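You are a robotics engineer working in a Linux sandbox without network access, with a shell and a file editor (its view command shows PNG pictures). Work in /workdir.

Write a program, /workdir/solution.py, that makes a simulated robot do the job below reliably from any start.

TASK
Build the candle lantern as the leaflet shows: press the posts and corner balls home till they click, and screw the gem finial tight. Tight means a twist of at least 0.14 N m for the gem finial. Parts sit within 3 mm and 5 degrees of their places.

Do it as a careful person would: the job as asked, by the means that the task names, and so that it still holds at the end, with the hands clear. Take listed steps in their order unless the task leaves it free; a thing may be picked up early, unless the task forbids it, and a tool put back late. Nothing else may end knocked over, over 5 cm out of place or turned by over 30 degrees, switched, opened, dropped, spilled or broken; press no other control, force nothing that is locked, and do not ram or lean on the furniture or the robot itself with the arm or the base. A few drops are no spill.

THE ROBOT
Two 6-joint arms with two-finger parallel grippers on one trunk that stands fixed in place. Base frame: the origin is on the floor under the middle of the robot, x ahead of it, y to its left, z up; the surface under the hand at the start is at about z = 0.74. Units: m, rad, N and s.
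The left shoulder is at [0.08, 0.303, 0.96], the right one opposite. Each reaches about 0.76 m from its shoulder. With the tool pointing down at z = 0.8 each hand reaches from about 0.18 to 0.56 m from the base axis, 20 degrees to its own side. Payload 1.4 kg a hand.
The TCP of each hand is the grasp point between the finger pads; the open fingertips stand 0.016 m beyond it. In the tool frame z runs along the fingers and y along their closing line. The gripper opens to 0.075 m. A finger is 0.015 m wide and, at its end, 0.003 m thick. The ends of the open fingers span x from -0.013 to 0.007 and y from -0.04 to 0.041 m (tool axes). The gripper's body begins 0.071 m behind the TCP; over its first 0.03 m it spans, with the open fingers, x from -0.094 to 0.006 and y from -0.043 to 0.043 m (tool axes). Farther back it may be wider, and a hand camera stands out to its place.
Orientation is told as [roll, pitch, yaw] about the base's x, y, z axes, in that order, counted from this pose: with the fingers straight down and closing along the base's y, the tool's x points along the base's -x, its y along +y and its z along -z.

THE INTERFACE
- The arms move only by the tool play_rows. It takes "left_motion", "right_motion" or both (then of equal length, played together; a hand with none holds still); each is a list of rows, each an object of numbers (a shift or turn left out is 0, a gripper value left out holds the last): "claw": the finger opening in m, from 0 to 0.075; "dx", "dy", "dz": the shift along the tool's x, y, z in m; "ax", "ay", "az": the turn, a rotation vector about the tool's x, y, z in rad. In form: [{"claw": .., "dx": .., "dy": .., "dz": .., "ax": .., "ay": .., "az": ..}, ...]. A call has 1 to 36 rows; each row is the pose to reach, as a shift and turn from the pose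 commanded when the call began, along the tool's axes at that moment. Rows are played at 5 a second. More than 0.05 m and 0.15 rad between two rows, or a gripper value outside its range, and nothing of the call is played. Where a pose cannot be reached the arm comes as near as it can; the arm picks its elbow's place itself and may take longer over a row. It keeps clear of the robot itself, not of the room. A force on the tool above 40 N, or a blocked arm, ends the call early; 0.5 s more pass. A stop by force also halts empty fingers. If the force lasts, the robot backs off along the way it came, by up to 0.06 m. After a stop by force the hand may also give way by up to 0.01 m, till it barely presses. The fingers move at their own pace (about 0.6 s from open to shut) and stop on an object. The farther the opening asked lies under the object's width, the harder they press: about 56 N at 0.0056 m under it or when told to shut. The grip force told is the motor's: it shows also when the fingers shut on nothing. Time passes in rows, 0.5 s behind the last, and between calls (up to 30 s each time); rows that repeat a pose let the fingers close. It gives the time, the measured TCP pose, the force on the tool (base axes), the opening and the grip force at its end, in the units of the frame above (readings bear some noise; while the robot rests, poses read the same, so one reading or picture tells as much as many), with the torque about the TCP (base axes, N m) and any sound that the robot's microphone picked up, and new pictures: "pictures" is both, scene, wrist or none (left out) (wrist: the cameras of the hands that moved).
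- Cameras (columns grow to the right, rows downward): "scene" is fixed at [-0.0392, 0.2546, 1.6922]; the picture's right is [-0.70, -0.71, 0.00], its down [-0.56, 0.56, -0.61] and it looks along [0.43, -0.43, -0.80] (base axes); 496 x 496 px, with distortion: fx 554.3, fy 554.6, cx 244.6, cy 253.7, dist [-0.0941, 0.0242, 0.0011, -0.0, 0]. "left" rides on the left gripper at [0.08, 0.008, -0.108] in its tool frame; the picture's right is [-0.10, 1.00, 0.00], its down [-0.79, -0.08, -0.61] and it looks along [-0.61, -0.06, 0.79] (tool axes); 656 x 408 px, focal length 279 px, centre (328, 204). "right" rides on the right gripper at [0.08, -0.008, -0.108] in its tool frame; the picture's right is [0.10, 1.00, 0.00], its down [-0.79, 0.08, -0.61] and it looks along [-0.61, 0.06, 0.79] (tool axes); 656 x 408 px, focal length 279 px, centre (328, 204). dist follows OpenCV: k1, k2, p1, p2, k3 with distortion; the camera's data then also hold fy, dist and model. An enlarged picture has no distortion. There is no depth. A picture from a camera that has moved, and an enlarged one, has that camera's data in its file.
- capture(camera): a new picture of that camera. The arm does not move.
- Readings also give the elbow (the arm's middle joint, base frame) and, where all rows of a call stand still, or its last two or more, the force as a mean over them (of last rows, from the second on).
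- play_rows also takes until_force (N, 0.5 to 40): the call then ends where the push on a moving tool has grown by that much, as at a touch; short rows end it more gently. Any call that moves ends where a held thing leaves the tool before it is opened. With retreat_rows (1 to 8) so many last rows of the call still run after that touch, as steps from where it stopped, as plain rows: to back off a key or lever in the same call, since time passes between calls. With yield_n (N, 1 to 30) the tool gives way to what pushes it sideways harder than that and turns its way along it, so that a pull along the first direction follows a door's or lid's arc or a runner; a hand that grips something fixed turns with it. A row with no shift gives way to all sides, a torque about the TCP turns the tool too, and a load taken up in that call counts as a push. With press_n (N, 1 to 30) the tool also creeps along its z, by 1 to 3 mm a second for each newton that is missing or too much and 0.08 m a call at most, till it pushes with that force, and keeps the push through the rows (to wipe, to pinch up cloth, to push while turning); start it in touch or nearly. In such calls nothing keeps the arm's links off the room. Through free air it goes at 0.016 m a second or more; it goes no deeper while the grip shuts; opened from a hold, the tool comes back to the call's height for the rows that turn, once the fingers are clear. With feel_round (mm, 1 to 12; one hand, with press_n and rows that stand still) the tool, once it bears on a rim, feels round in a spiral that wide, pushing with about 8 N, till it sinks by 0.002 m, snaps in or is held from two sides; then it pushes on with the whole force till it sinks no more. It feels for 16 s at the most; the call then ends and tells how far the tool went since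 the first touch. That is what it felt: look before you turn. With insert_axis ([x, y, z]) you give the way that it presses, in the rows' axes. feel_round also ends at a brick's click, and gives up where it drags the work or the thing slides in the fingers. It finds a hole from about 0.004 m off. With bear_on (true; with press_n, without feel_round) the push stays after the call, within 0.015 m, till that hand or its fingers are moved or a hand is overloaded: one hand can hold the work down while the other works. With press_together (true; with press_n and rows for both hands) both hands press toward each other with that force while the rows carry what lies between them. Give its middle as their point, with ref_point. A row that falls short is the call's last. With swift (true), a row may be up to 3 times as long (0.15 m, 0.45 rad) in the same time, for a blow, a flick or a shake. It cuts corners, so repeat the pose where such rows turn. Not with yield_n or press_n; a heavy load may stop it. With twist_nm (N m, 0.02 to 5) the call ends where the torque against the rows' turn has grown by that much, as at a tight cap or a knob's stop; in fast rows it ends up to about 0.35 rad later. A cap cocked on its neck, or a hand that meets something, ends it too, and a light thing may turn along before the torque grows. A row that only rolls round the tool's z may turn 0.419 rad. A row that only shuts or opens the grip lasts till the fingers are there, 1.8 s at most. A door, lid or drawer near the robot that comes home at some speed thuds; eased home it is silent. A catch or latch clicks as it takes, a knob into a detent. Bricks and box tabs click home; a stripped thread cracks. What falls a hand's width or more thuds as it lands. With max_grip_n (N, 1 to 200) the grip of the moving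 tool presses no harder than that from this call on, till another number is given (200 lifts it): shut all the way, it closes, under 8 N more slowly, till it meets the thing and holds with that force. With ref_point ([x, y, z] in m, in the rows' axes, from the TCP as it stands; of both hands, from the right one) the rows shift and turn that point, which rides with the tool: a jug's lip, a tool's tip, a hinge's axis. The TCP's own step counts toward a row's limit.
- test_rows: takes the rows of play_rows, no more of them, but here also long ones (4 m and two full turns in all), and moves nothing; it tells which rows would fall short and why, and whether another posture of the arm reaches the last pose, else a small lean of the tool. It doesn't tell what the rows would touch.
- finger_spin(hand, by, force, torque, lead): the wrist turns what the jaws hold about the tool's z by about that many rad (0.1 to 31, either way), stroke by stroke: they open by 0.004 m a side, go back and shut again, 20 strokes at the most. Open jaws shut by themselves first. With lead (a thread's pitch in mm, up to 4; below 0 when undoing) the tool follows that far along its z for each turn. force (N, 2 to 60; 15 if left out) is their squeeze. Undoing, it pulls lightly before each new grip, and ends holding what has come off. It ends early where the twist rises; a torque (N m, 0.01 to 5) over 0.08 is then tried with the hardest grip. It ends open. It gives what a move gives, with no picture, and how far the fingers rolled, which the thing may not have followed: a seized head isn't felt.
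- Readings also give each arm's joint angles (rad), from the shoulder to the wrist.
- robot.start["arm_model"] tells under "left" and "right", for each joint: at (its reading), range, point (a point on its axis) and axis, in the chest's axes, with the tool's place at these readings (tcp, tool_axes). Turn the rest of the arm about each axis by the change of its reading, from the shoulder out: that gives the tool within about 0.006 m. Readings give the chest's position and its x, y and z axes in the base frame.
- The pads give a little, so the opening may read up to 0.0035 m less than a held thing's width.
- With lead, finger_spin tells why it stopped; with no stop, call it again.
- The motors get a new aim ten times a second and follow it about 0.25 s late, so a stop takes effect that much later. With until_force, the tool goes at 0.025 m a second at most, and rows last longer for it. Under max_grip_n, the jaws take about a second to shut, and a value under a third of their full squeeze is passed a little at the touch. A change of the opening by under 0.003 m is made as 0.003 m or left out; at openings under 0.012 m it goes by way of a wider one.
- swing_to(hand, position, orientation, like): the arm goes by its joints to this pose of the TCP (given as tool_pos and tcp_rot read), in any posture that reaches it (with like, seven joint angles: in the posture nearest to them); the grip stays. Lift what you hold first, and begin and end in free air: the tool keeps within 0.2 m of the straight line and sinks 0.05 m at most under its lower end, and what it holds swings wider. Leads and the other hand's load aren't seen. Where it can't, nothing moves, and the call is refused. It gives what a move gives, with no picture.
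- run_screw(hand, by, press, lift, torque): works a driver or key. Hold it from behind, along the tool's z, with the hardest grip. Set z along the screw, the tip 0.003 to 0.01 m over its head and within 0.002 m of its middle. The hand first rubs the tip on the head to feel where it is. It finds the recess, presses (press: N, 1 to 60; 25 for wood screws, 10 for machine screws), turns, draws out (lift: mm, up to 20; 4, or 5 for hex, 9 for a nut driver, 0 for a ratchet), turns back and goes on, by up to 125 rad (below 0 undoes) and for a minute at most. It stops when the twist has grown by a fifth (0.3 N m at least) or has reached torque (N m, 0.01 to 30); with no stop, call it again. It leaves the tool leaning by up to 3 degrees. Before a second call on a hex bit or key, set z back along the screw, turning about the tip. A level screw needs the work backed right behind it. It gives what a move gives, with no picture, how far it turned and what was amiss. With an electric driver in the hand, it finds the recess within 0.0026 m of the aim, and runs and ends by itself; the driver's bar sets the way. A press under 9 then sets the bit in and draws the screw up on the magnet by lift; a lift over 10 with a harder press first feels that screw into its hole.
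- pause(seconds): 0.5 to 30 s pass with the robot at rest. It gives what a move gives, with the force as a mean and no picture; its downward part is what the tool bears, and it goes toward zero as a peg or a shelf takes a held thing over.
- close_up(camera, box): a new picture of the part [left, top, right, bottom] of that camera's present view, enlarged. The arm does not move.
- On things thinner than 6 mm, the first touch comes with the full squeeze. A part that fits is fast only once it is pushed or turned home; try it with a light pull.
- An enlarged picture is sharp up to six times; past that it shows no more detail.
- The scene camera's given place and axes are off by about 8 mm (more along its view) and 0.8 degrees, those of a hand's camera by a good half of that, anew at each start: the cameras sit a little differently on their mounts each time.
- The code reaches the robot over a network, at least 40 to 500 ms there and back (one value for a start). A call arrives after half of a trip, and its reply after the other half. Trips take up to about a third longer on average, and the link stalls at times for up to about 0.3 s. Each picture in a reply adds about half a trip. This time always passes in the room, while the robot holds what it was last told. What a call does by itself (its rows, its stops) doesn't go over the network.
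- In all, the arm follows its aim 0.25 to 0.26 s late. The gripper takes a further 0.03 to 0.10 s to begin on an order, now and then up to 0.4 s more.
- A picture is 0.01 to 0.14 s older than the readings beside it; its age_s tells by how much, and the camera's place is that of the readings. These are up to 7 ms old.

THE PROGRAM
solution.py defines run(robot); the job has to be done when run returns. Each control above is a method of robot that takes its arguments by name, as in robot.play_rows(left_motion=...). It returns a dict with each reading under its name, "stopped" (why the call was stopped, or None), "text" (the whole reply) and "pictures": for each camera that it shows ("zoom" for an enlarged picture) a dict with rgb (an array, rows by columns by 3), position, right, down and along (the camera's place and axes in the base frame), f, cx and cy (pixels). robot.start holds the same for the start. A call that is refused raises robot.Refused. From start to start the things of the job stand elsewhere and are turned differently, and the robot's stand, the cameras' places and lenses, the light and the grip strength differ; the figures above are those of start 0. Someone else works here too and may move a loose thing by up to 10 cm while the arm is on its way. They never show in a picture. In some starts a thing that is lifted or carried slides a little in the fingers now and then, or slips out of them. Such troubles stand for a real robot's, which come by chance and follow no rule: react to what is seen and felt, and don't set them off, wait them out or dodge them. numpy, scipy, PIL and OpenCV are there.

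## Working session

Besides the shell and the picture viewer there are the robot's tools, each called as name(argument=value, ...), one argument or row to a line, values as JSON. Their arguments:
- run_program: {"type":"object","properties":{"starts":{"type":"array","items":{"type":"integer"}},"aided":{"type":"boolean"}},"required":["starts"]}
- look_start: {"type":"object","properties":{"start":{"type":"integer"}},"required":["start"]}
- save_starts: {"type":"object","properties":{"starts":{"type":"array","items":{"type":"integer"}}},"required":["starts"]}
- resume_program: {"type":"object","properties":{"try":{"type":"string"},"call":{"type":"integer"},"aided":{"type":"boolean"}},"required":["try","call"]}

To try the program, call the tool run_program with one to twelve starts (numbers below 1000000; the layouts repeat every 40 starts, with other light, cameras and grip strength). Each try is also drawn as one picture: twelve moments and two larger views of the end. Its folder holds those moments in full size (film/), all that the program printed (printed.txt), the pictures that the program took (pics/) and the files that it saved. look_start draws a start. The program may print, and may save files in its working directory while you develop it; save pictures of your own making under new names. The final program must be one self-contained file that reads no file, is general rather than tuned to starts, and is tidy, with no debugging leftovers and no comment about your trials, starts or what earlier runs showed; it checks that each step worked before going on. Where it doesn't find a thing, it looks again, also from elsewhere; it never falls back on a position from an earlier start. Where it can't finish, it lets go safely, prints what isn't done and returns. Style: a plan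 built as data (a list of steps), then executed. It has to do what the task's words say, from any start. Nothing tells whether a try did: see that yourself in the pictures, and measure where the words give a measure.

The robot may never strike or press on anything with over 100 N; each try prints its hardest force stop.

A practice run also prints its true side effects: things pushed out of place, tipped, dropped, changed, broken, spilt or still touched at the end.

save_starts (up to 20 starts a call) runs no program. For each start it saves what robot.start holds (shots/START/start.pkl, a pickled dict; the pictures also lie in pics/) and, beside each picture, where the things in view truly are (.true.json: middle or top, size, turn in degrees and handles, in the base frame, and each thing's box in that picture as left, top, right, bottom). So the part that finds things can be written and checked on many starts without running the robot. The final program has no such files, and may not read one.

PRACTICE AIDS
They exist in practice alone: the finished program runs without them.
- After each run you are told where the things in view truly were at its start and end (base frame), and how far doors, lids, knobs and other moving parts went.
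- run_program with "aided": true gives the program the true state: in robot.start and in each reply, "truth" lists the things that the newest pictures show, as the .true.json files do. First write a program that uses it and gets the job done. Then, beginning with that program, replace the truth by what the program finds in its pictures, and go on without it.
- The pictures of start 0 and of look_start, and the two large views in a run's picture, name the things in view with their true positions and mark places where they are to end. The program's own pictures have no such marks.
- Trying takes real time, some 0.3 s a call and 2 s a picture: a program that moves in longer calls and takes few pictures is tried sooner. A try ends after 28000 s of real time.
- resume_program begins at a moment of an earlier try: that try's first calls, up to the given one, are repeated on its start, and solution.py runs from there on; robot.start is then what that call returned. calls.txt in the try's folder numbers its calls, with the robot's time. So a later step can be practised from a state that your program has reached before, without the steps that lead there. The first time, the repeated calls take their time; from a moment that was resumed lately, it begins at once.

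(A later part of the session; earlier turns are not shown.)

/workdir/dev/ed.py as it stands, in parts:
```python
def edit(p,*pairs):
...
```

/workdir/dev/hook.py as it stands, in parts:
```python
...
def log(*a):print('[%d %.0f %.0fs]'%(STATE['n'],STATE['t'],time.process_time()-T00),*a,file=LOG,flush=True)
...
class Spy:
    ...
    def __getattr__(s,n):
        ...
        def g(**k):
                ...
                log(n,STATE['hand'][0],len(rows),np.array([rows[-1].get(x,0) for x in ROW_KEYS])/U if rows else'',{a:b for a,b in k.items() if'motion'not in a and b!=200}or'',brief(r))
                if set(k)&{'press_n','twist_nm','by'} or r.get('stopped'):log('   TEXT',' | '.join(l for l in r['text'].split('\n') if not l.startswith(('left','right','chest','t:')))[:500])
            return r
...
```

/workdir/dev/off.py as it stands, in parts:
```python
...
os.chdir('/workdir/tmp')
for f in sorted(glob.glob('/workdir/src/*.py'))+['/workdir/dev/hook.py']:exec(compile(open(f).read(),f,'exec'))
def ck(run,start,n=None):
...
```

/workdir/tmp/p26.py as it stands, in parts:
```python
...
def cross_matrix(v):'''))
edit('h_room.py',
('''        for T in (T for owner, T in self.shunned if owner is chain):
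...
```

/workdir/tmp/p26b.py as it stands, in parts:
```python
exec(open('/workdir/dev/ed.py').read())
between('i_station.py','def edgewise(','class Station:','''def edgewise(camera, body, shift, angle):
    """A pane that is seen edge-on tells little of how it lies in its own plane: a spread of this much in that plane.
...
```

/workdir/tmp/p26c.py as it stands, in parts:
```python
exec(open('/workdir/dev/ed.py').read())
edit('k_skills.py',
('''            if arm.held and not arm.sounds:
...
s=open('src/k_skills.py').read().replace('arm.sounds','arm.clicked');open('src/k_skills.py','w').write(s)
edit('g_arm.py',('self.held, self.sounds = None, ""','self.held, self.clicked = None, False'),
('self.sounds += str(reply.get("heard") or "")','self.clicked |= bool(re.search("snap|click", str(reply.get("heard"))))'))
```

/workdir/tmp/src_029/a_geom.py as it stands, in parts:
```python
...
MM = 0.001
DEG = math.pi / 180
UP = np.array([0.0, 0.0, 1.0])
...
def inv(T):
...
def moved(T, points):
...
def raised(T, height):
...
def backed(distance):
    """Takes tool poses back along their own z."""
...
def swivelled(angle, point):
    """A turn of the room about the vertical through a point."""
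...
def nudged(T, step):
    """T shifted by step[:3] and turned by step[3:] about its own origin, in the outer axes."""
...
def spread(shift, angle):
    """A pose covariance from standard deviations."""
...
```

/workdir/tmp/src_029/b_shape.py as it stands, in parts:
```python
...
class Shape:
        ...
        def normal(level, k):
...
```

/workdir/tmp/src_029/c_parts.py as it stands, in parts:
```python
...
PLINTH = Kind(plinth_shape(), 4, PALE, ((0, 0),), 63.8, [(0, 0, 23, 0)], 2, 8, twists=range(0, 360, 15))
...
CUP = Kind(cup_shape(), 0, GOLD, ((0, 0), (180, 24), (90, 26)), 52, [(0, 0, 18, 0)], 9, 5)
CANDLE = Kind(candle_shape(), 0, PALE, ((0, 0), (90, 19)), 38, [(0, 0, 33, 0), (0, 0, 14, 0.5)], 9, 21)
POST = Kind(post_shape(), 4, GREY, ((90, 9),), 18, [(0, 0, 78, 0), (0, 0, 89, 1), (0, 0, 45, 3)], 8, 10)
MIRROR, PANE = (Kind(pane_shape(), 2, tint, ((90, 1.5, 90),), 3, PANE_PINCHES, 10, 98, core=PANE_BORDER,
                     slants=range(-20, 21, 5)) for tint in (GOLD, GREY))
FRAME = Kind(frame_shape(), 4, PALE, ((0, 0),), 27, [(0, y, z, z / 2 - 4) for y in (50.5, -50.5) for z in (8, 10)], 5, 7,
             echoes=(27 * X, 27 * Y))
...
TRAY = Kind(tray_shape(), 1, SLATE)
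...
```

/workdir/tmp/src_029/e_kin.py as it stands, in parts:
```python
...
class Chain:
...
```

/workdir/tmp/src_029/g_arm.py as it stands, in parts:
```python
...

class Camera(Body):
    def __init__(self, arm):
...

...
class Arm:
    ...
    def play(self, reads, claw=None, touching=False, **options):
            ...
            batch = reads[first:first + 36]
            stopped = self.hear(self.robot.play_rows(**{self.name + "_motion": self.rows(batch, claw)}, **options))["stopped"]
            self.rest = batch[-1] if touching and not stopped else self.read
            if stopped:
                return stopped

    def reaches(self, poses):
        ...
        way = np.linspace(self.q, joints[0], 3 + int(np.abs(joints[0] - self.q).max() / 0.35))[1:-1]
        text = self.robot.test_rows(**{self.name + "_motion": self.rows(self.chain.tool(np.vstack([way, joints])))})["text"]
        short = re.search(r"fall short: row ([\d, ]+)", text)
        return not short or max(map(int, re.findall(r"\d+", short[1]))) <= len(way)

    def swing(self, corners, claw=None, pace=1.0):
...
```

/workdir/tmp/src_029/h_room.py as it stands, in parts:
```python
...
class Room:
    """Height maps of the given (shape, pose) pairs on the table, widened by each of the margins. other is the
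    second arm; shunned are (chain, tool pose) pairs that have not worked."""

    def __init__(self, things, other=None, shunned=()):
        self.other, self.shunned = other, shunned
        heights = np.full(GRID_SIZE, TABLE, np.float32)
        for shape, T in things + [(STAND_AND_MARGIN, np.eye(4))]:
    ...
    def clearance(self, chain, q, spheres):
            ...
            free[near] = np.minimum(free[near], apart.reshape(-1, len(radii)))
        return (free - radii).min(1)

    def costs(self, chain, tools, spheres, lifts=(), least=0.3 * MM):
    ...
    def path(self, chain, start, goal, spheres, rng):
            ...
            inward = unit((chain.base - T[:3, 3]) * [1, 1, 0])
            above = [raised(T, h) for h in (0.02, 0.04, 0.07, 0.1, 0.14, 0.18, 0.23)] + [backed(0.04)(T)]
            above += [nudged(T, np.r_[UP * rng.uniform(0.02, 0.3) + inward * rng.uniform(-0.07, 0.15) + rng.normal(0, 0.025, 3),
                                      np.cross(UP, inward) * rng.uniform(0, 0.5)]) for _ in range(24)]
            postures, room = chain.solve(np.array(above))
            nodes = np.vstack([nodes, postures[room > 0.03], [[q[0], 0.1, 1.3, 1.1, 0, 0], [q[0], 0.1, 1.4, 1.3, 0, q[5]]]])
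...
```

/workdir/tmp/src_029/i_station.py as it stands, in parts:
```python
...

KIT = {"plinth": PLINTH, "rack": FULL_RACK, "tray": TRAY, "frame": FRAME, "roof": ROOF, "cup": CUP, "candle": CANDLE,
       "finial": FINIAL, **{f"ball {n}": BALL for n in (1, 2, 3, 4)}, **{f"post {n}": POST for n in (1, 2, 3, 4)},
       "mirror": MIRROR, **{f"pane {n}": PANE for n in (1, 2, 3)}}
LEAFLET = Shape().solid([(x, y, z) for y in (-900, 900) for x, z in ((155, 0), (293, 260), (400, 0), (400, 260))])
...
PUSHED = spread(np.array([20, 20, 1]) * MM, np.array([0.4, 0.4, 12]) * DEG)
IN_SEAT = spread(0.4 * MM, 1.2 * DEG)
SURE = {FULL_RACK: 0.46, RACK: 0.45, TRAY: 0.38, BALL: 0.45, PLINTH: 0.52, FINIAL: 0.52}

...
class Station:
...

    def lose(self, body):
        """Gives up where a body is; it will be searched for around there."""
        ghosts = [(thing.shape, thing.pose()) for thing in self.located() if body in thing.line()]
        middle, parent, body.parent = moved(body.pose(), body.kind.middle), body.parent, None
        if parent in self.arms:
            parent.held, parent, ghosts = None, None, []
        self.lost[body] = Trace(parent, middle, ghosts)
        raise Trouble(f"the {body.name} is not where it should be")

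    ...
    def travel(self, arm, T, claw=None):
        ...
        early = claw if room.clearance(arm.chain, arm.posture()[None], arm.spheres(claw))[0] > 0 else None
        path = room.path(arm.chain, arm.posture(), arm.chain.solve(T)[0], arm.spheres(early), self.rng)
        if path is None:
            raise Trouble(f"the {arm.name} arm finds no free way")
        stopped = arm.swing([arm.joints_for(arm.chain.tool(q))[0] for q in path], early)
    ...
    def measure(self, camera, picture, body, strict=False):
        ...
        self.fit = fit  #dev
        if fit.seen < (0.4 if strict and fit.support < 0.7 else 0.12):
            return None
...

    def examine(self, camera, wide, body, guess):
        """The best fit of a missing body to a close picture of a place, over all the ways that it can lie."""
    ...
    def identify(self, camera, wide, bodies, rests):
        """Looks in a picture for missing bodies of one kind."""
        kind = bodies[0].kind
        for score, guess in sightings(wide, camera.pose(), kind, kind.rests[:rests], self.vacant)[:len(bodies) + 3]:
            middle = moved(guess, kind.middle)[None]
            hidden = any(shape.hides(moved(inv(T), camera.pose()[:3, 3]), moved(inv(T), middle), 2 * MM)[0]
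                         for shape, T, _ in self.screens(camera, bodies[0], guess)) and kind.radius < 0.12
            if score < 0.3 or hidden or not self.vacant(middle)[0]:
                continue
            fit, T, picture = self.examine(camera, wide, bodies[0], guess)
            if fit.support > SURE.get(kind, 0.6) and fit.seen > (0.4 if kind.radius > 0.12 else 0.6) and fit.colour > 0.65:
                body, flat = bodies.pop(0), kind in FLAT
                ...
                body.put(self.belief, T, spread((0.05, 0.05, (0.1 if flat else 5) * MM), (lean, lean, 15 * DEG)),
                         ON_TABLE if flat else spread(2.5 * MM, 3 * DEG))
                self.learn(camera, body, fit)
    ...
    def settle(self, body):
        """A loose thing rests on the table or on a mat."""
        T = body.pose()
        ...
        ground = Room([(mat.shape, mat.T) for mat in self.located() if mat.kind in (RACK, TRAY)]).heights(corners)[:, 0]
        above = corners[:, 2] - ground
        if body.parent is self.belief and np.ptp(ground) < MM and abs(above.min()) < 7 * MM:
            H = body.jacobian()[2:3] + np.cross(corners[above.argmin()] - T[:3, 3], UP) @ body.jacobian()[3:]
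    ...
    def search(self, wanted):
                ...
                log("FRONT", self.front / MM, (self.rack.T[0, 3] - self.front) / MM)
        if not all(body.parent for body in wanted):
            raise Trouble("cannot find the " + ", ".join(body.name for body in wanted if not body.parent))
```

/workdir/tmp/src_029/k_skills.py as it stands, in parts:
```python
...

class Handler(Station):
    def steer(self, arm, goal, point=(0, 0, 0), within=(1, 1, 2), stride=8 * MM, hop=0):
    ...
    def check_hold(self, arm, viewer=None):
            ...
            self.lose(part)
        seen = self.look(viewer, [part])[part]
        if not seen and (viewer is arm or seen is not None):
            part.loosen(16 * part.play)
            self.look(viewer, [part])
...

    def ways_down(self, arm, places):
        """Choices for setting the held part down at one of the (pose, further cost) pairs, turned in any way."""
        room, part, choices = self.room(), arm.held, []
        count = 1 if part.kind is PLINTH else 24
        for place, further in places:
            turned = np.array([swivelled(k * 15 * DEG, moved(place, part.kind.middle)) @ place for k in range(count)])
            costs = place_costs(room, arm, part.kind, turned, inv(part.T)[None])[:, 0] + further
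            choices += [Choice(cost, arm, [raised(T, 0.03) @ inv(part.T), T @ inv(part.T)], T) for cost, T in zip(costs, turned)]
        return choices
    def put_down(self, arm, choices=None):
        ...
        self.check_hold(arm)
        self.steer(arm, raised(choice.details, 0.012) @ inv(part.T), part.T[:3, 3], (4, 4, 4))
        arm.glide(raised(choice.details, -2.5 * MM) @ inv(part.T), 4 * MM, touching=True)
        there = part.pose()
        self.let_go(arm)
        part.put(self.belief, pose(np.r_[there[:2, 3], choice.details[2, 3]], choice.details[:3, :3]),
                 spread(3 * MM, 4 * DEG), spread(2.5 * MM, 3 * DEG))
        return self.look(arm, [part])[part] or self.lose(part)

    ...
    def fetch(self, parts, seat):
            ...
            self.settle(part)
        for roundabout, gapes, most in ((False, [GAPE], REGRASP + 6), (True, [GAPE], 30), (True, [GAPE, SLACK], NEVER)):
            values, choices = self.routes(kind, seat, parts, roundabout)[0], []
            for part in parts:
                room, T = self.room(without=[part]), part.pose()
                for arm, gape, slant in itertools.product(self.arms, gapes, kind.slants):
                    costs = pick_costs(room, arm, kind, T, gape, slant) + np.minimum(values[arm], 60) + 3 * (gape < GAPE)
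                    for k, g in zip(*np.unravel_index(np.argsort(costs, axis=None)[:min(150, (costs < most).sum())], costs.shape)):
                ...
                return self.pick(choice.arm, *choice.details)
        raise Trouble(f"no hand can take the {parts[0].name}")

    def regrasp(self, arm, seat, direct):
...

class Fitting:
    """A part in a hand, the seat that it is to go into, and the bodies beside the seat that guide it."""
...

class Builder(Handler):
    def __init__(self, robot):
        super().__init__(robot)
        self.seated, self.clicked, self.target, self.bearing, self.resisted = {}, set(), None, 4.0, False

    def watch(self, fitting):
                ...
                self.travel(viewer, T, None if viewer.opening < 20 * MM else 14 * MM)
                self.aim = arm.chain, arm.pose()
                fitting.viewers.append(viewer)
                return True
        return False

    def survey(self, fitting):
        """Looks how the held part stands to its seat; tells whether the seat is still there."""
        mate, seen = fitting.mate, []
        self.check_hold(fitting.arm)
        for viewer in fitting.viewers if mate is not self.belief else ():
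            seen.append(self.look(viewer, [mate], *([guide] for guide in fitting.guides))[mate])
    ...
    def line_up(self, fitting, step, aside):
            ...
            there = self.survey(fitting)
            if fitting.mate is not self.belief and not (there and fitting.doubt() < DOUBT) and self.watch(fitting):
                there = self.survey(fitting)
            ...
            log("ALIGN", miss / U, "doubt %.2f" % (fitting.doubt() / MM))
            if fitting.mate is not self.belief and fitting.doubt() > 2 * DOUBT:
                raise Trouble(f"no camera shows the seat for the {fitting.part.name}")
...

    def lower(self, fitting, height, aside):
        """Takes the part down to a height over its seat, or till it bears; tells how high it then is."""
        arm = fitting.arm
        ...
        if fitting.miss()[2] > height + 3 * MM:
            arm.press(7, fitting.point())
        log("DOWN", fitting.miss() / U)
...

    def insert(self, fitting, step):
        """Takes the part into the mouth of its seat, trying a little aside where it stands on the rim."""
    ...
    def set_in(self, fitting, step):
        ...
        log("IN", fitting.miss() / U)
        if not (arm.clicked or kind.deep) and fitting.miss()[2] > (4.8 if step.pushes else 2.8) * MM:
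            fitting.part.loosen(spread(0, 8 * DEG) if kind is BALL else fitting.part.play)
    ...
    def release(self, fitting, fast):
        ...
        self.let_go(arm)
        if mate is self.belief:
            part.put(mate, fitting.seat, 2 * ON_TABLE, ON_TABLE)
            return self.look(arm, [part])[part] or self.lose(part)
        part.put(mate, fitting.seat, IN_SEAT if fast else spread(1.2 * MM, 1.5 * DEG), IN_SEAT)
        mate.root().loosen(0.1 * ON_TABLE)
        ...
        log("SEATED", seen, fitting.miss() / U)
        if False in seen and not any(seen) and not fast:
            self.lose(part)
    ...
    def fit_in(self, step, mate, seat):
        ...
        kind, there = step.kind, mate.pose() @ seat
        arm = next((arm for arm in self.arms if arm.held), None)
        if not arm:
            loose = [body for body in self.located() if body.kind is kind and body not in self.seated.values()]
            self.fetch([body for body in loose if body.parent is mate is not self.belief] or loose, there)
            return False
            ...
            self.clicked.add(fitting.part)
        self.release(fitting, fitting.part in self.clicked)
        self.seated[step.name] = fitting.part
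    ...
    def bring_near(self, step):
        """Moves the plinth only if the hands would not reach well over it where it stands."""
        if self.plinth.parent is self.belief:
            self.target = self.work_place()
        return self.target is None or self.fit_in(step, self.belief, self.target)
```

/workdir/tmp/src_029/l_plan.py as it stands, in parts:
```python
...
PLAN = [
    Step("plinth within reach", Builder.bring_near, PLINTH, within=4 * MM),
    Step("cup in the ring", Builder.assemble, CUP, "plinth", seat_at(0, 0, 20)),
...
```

```bash
cd /workdir && cat > tmp/e30.py <<'E'
exec(open('/workdir/dev/ed.py').read())
edit('g_arm.py',
('''class Camera(Body):''','''def last_short_row(reply):
    """The number of the last row that the arm fell short of, or would; 0 if there is none."""
    rows = re.search(r"(?:fall short|the arm can): rows? ([\\d, ]+)", reply["text"])
    return max(map(int, re.findall(r"\\d+", rows[1]))) if rows else 0


class Camera(Body):'''),
('''            stopped = self.hear(self.robot.play_rows(**{self.name + "_motion": self.rows(batch, claw)}, **options))["stopped"]
            self.rest = batch[-1] if touching and not stopped else self.read
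            if stopped:
                return stopped
''','''            reply = self.hear(self.robot.play_rows(**{self.name + "_motion": self.rows(batch, claw)}, **options))
            self.rest = batch[-1] if touching and not reply["stopped"] and last_short_row(reply) < len(batch) else self.read
            if reply["stopped"]:
                return reply["stopped"]
'''),
('''        text = self.robot.test_rows(**{self.name + "_motion": self.rows(self.chain.tool(np.vstack([way, joints])))})["text"]
        short = re.search(r"fall short: row ([\\d, ]+)", text)
        return not short or max(map(int, re.findall(r"\\d+", short[1]))) <= len(way)
''','''        rows = self.rows(self.chain.tool(np.vstack([way, joints])))
        return last_short_row(self.robot.test_rows(**{self.name + "_motion": rows})) <= len(way)
'''))
edit('h_room.py',
('''second arm; shunned are (chain, tool pose) pairs that have not worked."""''','''second arm; shunned are (chain, tool pose) pairs that have not worked; leeway is added to every clearance."""'''),
('''        self.other, self.shunned = other, shunned
''','''        self.other, self.shunned, self.leeway = other, shunned, 0
'''),
('''        return (free - radii).min(1)
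''','''        return (free - radii).min(1) + self.leeway
'''),
('''            above = [raised(T, h) for h in (0.02, 0.04, 0.07, 0.1, 0.14, 0.18, 0.23)] + [backed(0.04)(T)]
            above += [nudged(T, np.r_[UP * rng.uniform(0.02, 0.3) + inward * rng.uniform(-0.07, 0.15) + rng.normal(0, 0.025, 3),
                                      np.cross(UP, inward) * rng.uniform(0, 0.5)]) for _ in range(24)]
''','''            above = [raised(T, h) for h in (0.02, 0.04, 0.07, 0.1, 0.14, 0.18, 0.23)] + [backed(d)(T) for d in (0.015, 0.04, 0.08)]
            above += [nudged(T, np.r_[UP * rng.uniform(0.02, 0.3) + inward * rng.uniform(-0.07, 0.15) + rng.normal(0, 0.025, 3),
                                      np.cross(UP, inward) * rng.uniform(0, 0.5)]) for _ in range(24)]
            above += [nudged(backed(0.03)(T), rng.normal(0, [0.035] * 3 + [0.1] * 3)) for _ in range(8)]
'''))
edit('i_station.py',
('''KIT = {"plinth": PLINTH, "rack": FULL_RACK, "tray": TRAY, "frame": FRAME, "roof": ROOF, "cup": CUP, "candle": CANDLE,
       "finial": FINIAL, **{f"ball {n}": BALL for n in (1, 2, 3, 4)}, **{f"post {n}": POST for n in (1, 2, 3, 4)},
       "mirror": MIRROR, **{f"pane {n}": PANE for n in (1, 2, 3)}}''',
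'''KIT = {"plinth": PLINTH, "rack": FULL_RACK, "frame": FRAME, "roof": ROOF, "cup": CUP, "candle": CANDLE, "finial": FINIAL,
       **{f"ball {n}": BALL for n in (1, 2, 3, 4)}, "tray": TRAY, **{f"post {n}": POST for n in (1, 2, 3, 4)},
       "mirror": MIRROR, **{f"pane {n}": PANE for n in (1, 2, 3)}}'''),
('TRAY: 0.38,','TRAY: 0.5,'),
('''        middle, parent, body.parent = moved(body.pose(), body.kind.middle), body.parent, None
        if parent in self.arms:
            parent.held, parent, ghosts = None, None, []
''','''        T, parent, body.parent = body.pose(), body.parent, None
        middle = moved(T, body.kind.middle)
        if parent in self.arms:
            parent.held, parent, ghosts, body.T = None, None, [], T
'''),
('''        path = room.path(arm.chain, arm.posture(), arm.chain.solve(T)[0], arm.spheres(early), self.rng)
        if path is None:
''','''        paths = (room.path(arm.chain, arm.posture(), arm.chain.solve(T)[0], arm.spheres(early), self.rng) for _ in range(3))
        path = next(filter(None, paths), None)
        if path is None:
'''),
('''        if fit.seen < (0.4 if strict and fit.support < 0.7 else 0.12):''','''        if fit.seen < (0.4 if strict and fit.support < 0.7 else 0.22 if body.kind in (MIRROR, PANE) else 0.12):'''),
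('''        kind = bodies[0].kind
        for score, guess in sightings(wide, camera.pose(), kind, kind.rests[:rests], self.vacant)[:len(bodies) + 3]:
''','''        kind = bodies[0].kind
        allowed = self.underlying if kind is TRAY else self.vacant
        for score, guess in sightings(wide, camera.pose(), kind, kind.rests[:rests], allowed)[:len(bodies) + 3]:
'''),
('''            if score < 0.3 or hidden or not self.vacant(middle)[0]:''','''            if score < 0.3 or hidden or not allowed(middle)[0]:'''),
('''            if fit.support > SURE.get(kind, 0.6) and fit.seen > (0.4 if kind.radius > 0.12 else 0.6) and fit.colour > 0.65:''',
'''            if (fit.support > SURE.get(kind, 0.6) and fit.seen > (0.4 if kind is FULL_RACK else 0.58)
                    and fit.colour > (0.4 if kind is TRAY else 0.65)):'''),
('''    def examine(self, camera, wide, body, guess):''','''    def underlying(self, spots):
        """Whether the tray of the loose parts could have its middle at each spot."""
        parts = [body.T[:2, 3] for body in self.located() if body.parent is self.belief and body.kind not in FLAT]
        return np.linalg.norm(spots[:, :2] - np.mean(parts or [(0, 0)], axis=0), axis=1) < 0.15 * (len(parts) > 3)

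    def examine(self, camera, wide, body, guess):'''),
('''        """A loose thing rests on the table or on a mat."""''','''        """A loose thing rests on the table or on a mat; at a mat's edge it is at least no lower than the table."""'''),
('''        above = corners[:, 2] - ground
        if body.parent is self.belief and np.ptp(ground) < MM and abs(above.min()) < 7 * MM:''',
'''        above = corners[:, 2] - ground.min()
        if body.parent is self.belief and -15 * MM < above.min() < 7 * MM * (np.ptp(ground) < MM):'''),
('''        if not all(body.parent for body in wanted):
            raise Trouble("cannot find the " + ", ".join(body.name for body in wanted if not body.parent))
''','''        self.bodies = {name: body for name, body in self.bodies.items() if body.parent or body.kind is not TRAY}
        unfound = [body.name for body in wanted if body in self.missing()]
        if unfound:
            raise Trouble("cannot find the " + ", ".join(unfound))
'''))
s=open('/workdir/src/k_skills.py').read()
i=s.index('class Fitting:');j=s.index('class Builder(Handler):');fitting=s[i:j];s=s[:i]+s[j:]
i=s.index('    def lower(self');j=s.index('    def insert(self');lower=s[i:j];s=s[:i]+s[j:]
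s=s.replace('class Handler(Station):',fitting+'class Handler(Station):').replace('    def ways_down(self',lower+'    def ways_down(self')
open('/workdir/src/k_skills.py','w').write(s)
edit('k_skills.py',
('''        seen = self.look(viewer, [part])[part]
        if not seen and (viewer is arm or seen is not None):
''','''        if self.look(viewer, [part])[part] is False:
'''),
('''        count = 1 if part.kind is PLINTH else 24
        for place, further in places:
            turned = np.array([swivelled(k * 15 * DEG, moved(place, part.kind.middle)) @ place for k in range(count)])
''','''        for place, further in places:
            turned = np.array([swivelled(k * 15 * DEG, moved(place, part.kind.middle)) @ place
                               for k in range(1 if part.kind is PLINTH else 24)])
'''),
('''        self.steer(arm, raised(choice.details, 0.012) @ inv(part.T), part.T[:3, 3], (4, 4, 4))
        arm.glide(raised(choice.details, -2.5 * MM) @ inv(part.T), 4 * MM, touching=True)
        there = part.pose()
        self.let_go(arm)
        part.put(self.belief, pose(np.r_[there[:2, 3], choice.details[2, 3]], choice.details[:3, :3]),
                 spread(3 * MM, 4 * DEG), spread(2.5 * MM, 3 * DEG))
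''','''        fitting = Fitting(arm, self.belief, choice.details)
        self.steer(arm, fitting.tool(14 * MM), fitting.point(), (4, 4, 4))
        if abs(self.lower(fitting, -10 * MM, (0, 0), 0)) < 12 * MM:
            part.expect(self.belief, nudged(part.pose(), fitting.miss() * (0, 0, -1, 0, 0, 0)), [1, 1, 1.5 * MM, 1, 1, 1])
        there = pose(fitting.miss()[:3] * (1, 1, 0)) @ fitting.seat
        self.let_go(arm)
        part.put(self.belief, there, *((2 * ON_TABLE, ON_TABLE) if kind in FLAT else (spread(3 * MM, 4 * DEG), LOOSE)))
'''),
('''    def lower(self, fitting, height, aside):
        """Takes the part down to a height over its seat, or till it bears; tells how high it then is."""''',
'''    def lower(self, fitting, height, aside, push=7):
        """Takes the part down to a height over its seat, or till it bears even a push; tells how high it then is."""'''),
('''            arm.press(7, fitting.point())''','''            arm.press(push, fitting.point())'''),
('''        for roundabout, gapes, most in ((False, [GAPE], REGRASP + 6), (True, [GAPE], 30), (True, [GAPE, SLACK], NEVER)):
''','''        for roundabout, gapes, slants, leeway, most in (
                (False, [GAPE], kind.slants, 0, REGRASP + 6), (True, [GAPE], kind.slants, 0, 30),
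                (True, [GAPE, SLACK], kind.slants, 0, NEVER), (True, [GAPE, SLACK], {*kind.slants, -10, 10}, 3 * MM, NEVER)):
'''),
('''                for arm, gape, slant in itertools.product(self.arms, gapes, kind.slants):
''','''                room.leeway = leeway
                for arm, gape, slant in itertools.product(self.arms, gapes, slants):
'''),
('''        raise Trouble(f"no hand can take the {parts[0].name}")
''','''        self.lose(parts[0], "is where no hand can take it")
'''),
('''                self.aim = arm.chain, arm.pose()
                fitting.viewers.append(viewer)
                return True
        return False
''','''                self.aim = arm.chain, arm.pose()
                if arm.reaches([fitting.tool(entry / 2), fitting.tool(-4 * MM)]):
                    fitting.viewers.append(viewer)
                    return True
        self.park(viewer)
        return False
'''),
('''        for viewer in fitting.viewers if mate is not self.belief else ():''','''        for viewer in fitting.viewers:'''),
('''            if fitting.mate is not self.belief and not (there and''','''            if not (there and'''),
('''            if fitting.mate is not self.belief and fitting.doubt() > 2''','''            if fitting.doubt() > 2'''),
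('''        if not (arm.clicked or kind.deep) and fitting.miss()[2] > (4.8 if step.pushes else 2.8) * MM:''',
'''        if not arm.clicked and fitting.miss()[2] > (kind.entry / 4 if kind.deep else 4.8 * MM if step.pushes else 2.8 * MM):'''),
('''        if mate is self.belief:
            part.put(mate, fitting.seat, 2 * ON_TABLE, ON_TABLE)
            return self.look(arm, [part])[part] or self.lose(part)
''',''),
('''        if False in seen and not any(seen) and not fast:''','''        if not any(seen) and not fast:'''),
('''        arm = next((arm for arm in self.arms if arm.held), None)
        if not arm:
            loose''','''        arm = self.holder()
        if not arm:
            loose'''),
('''if body.parent is mate is not self.belief] or''','''if body.parent is mate] or'''),
('''        self.release(fitting, fitting.part in self.clicked)''','''        self.release(fitting, fitting.part in self.clicked or kind.deep and fitting.miss()[2] < 5 * MM)'''),
('''        if self.plinth.parent is self.belief:
            self.target = self.work_place()
        return self.target is None or self.fit_in(step, self.belief, self.target)
''','''        arm = self.holder()
        if arm:
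            return self.put_down(arm, self.ways_down(arm, self.targets))
        target = self.work_place()
        if target is not None:
            self.targets = [(target, 0), (self.plinth.pose(), 30)]
            self.fetch([self.plinth], target)
        return target is None
'''),
('self.clicked, self.target, self.bearing, self.resisted = {}, set(), None, 4.0, False','self.clicked, self.targets, self.bearing, self.resisted = {}, set(), [], 4.0, False'))
edit('i_station.py',
('''    def lose(self, body):''','''    def holder(self):
        return next((arm for arm in self.arms if arm.held), None)

    def lose(self, body, why="is not where it should be"):'''),
('''raise Trouble(f"the {body.name} is not where it should be")''','''raise Trouble(f"the {body.name} {why}")'''),
('''IN_SEAT = spread(0.4 * MM, 1.2 * DEG)
''','''LOOSE = spread(2.5 * MM, 3 * DEG)
IN_SEAT = spread(0.4 * MM, 1.2 * DEG)
'''),
('''ON_TABLE if flat else spread(2.5 * MM, 3 * DEG))''','''ON_TABLE if flat else LOOSE)'''))
edit('l_plan.py',('Builder.bring_near, PLINTH, within=4 * MM)','Builder.bring_near)'))
edit('/workdir/dev/hook.py',("if set(k)&{'press_n','twist_nm','by'} or r.get('stopped'):log(","if 'out of reach' in r['text']:log('   SHORT',[l for l in r['text'].split('\\n') if 'out of reach' in l][0][:220])\n                if r.get('stopped'):log("))
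E
python tmp/e30.py && dev/build.sh m2 && grep -n "within" src/k_skills.py | head -20; grep -n "class Belief" -A40 src/f_belief.py
```

```text
2547 solution.py
31:    def steer(self, arm, goal, point=(0, 0, 0), within=(1, 1, 2), stride=8 * MM, hop=0):
32:        """Brings the tool to a pose in free air, till a point that rides with it is within so many mm of its place, and
39:            close = np.abs(miss) < np.array(within) * MM
63:            within = (1.5, 1.5, 7) if distance else (0.8, 0.8, 1) if part.parent in self.arms else (1.2, 1.2, 1.5)
64:            miss = self.steer(arm, backed(distance)(part.pose() @ grasp), within=within)
314:        arm, within = fitting.arm, 0.7 * step.within / MM
328:            if attempt and np.linalg.norm(miss[:2]) < step.within and np.linalg.norm(miss[3:]) < 1.2 * DEG:
330:            self.steer(arm, fitting.tool(step.kind.entry + 6 * MM, aside), fitting.point(), (within, within, 4), 5 * MM, 9 * MM)
331:        if np.linalg.norm(fitting.miss()[3:]) > 3 * DEG or np.linalg.norm(fitting.miss()[:2] - aside) > 3 * step.within:
19:class Belief:
20-    """Also serves as the room's frame, the parent of all that stands by itself."""
21-
22-    def __init__(self):
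23-        self.cov, self.owners = np.zeros((0, 0)), []
24-
25-    def pose(self):
26-        return np.eye(4)
27-
28-    def jacobian(self):
29-        return np.zeros((6, len(self.cov)))
30-
31-    def add(self, owner, cov):
32-        self.owners.append(owner)
33-        self.cov = block_diag(self.cov, cov)
34-        return slice(len(self.cov) - len(cov), len(self.cov))
35-
36-    def restate(self, slot, rows, noise):
37-        """Makes a slot's errors a linear function of the present ones, plus noise."""
38-        mixed = rows @ self.cov
39-        self.cov[slot], self.cov[:, slot] = mixed, mixed.T
40-        self.cov[slot, slot] = mixed @ rows.T + noise
41-
42-    def update(self, H, info, pull):
43-        shared = self.cov @ H.T
44-        gain = shared @ np.linalg.inv(np.eye(len(H)) + info @ H @ shared)
45-        self.cov = self.cov - gain @ info @ shared.T
46-        self.cov = (self.cov + self.cov.T) / 2
47-        step = gain @ pull
48-        for owner in self.owners:
49-            owner.absorb(step[owner.slot])
50-
51-    def relation(self, body, frame):
52-        """The Jacobian and covariance of a body's pose as seen from another frame (room axes)."""
53-        H = body.jacobian() - carry(frame.pose(), body.pose()) @ frame.jacobian()
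54-        return H, H @ self.cov @ H.T
55-
56-
57-class Body:
58-    """A rigid thing at pose T in its parent: the room, a hand or another body."""
59-
```

```bash
cd /workdir && ls && wc -l src/*.py solution.py && cat dev/build.sh && cat dev/lg.sh
```

```text
dev
log.txt
mont.py
pics
runs
shots
solution.py
src
start0
tmp
   117 src/a_geom.py
   138 src/b_shape.py
   194 src/c_parts.py
   319 src/d_vision.py
    80 src/e_kin.py
   106 src/f_belief.py
   226 src/g_arm.py
   152 src/h_room.py
   344 src/i_station.py
   169 src/j_grasps.py
   525 src/k_skills.py
    75 src/l_plan.py
  2547 solution.py
  4992 total
#!/bin/bash
# build.sh [dev-main]: solution.py from the modules (+ hook and a dev main)
cd /workdir
if [ -n "$1" ]; then cat src/*.py dev/hook.py dev/$1.py > solution.py; else cat src/*.py > solution.py; fi
python -c "import solution" && wc -l solution.py; rm -rf __pycache__
#!/bin/bash
# lg.sh RUN START [from] [to] [grep -v pattern]
f=/workdir/runs/$(printf %03d $1)_start$2/log.txt; [ -f $f ] || f=$(ls /workdir/runs/$(printf %03d $1)_*/log.txt | head -1)
awk -v a=${3:-0} -v b=${4:-99999} '{if(substr($1,1,1)=="["){n=substr($1,2)+0} if(n>=a&&n<=b)print}' $f | sed -E 's/^\[([0-9]+) [0-9]+ [0-9]+s\]/\1/; s/ +/ /g; s/play_rows/pl/; s/measure/m/' | grep -Ev "${5:-^$}" | cut -c1-${W:-170}
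```

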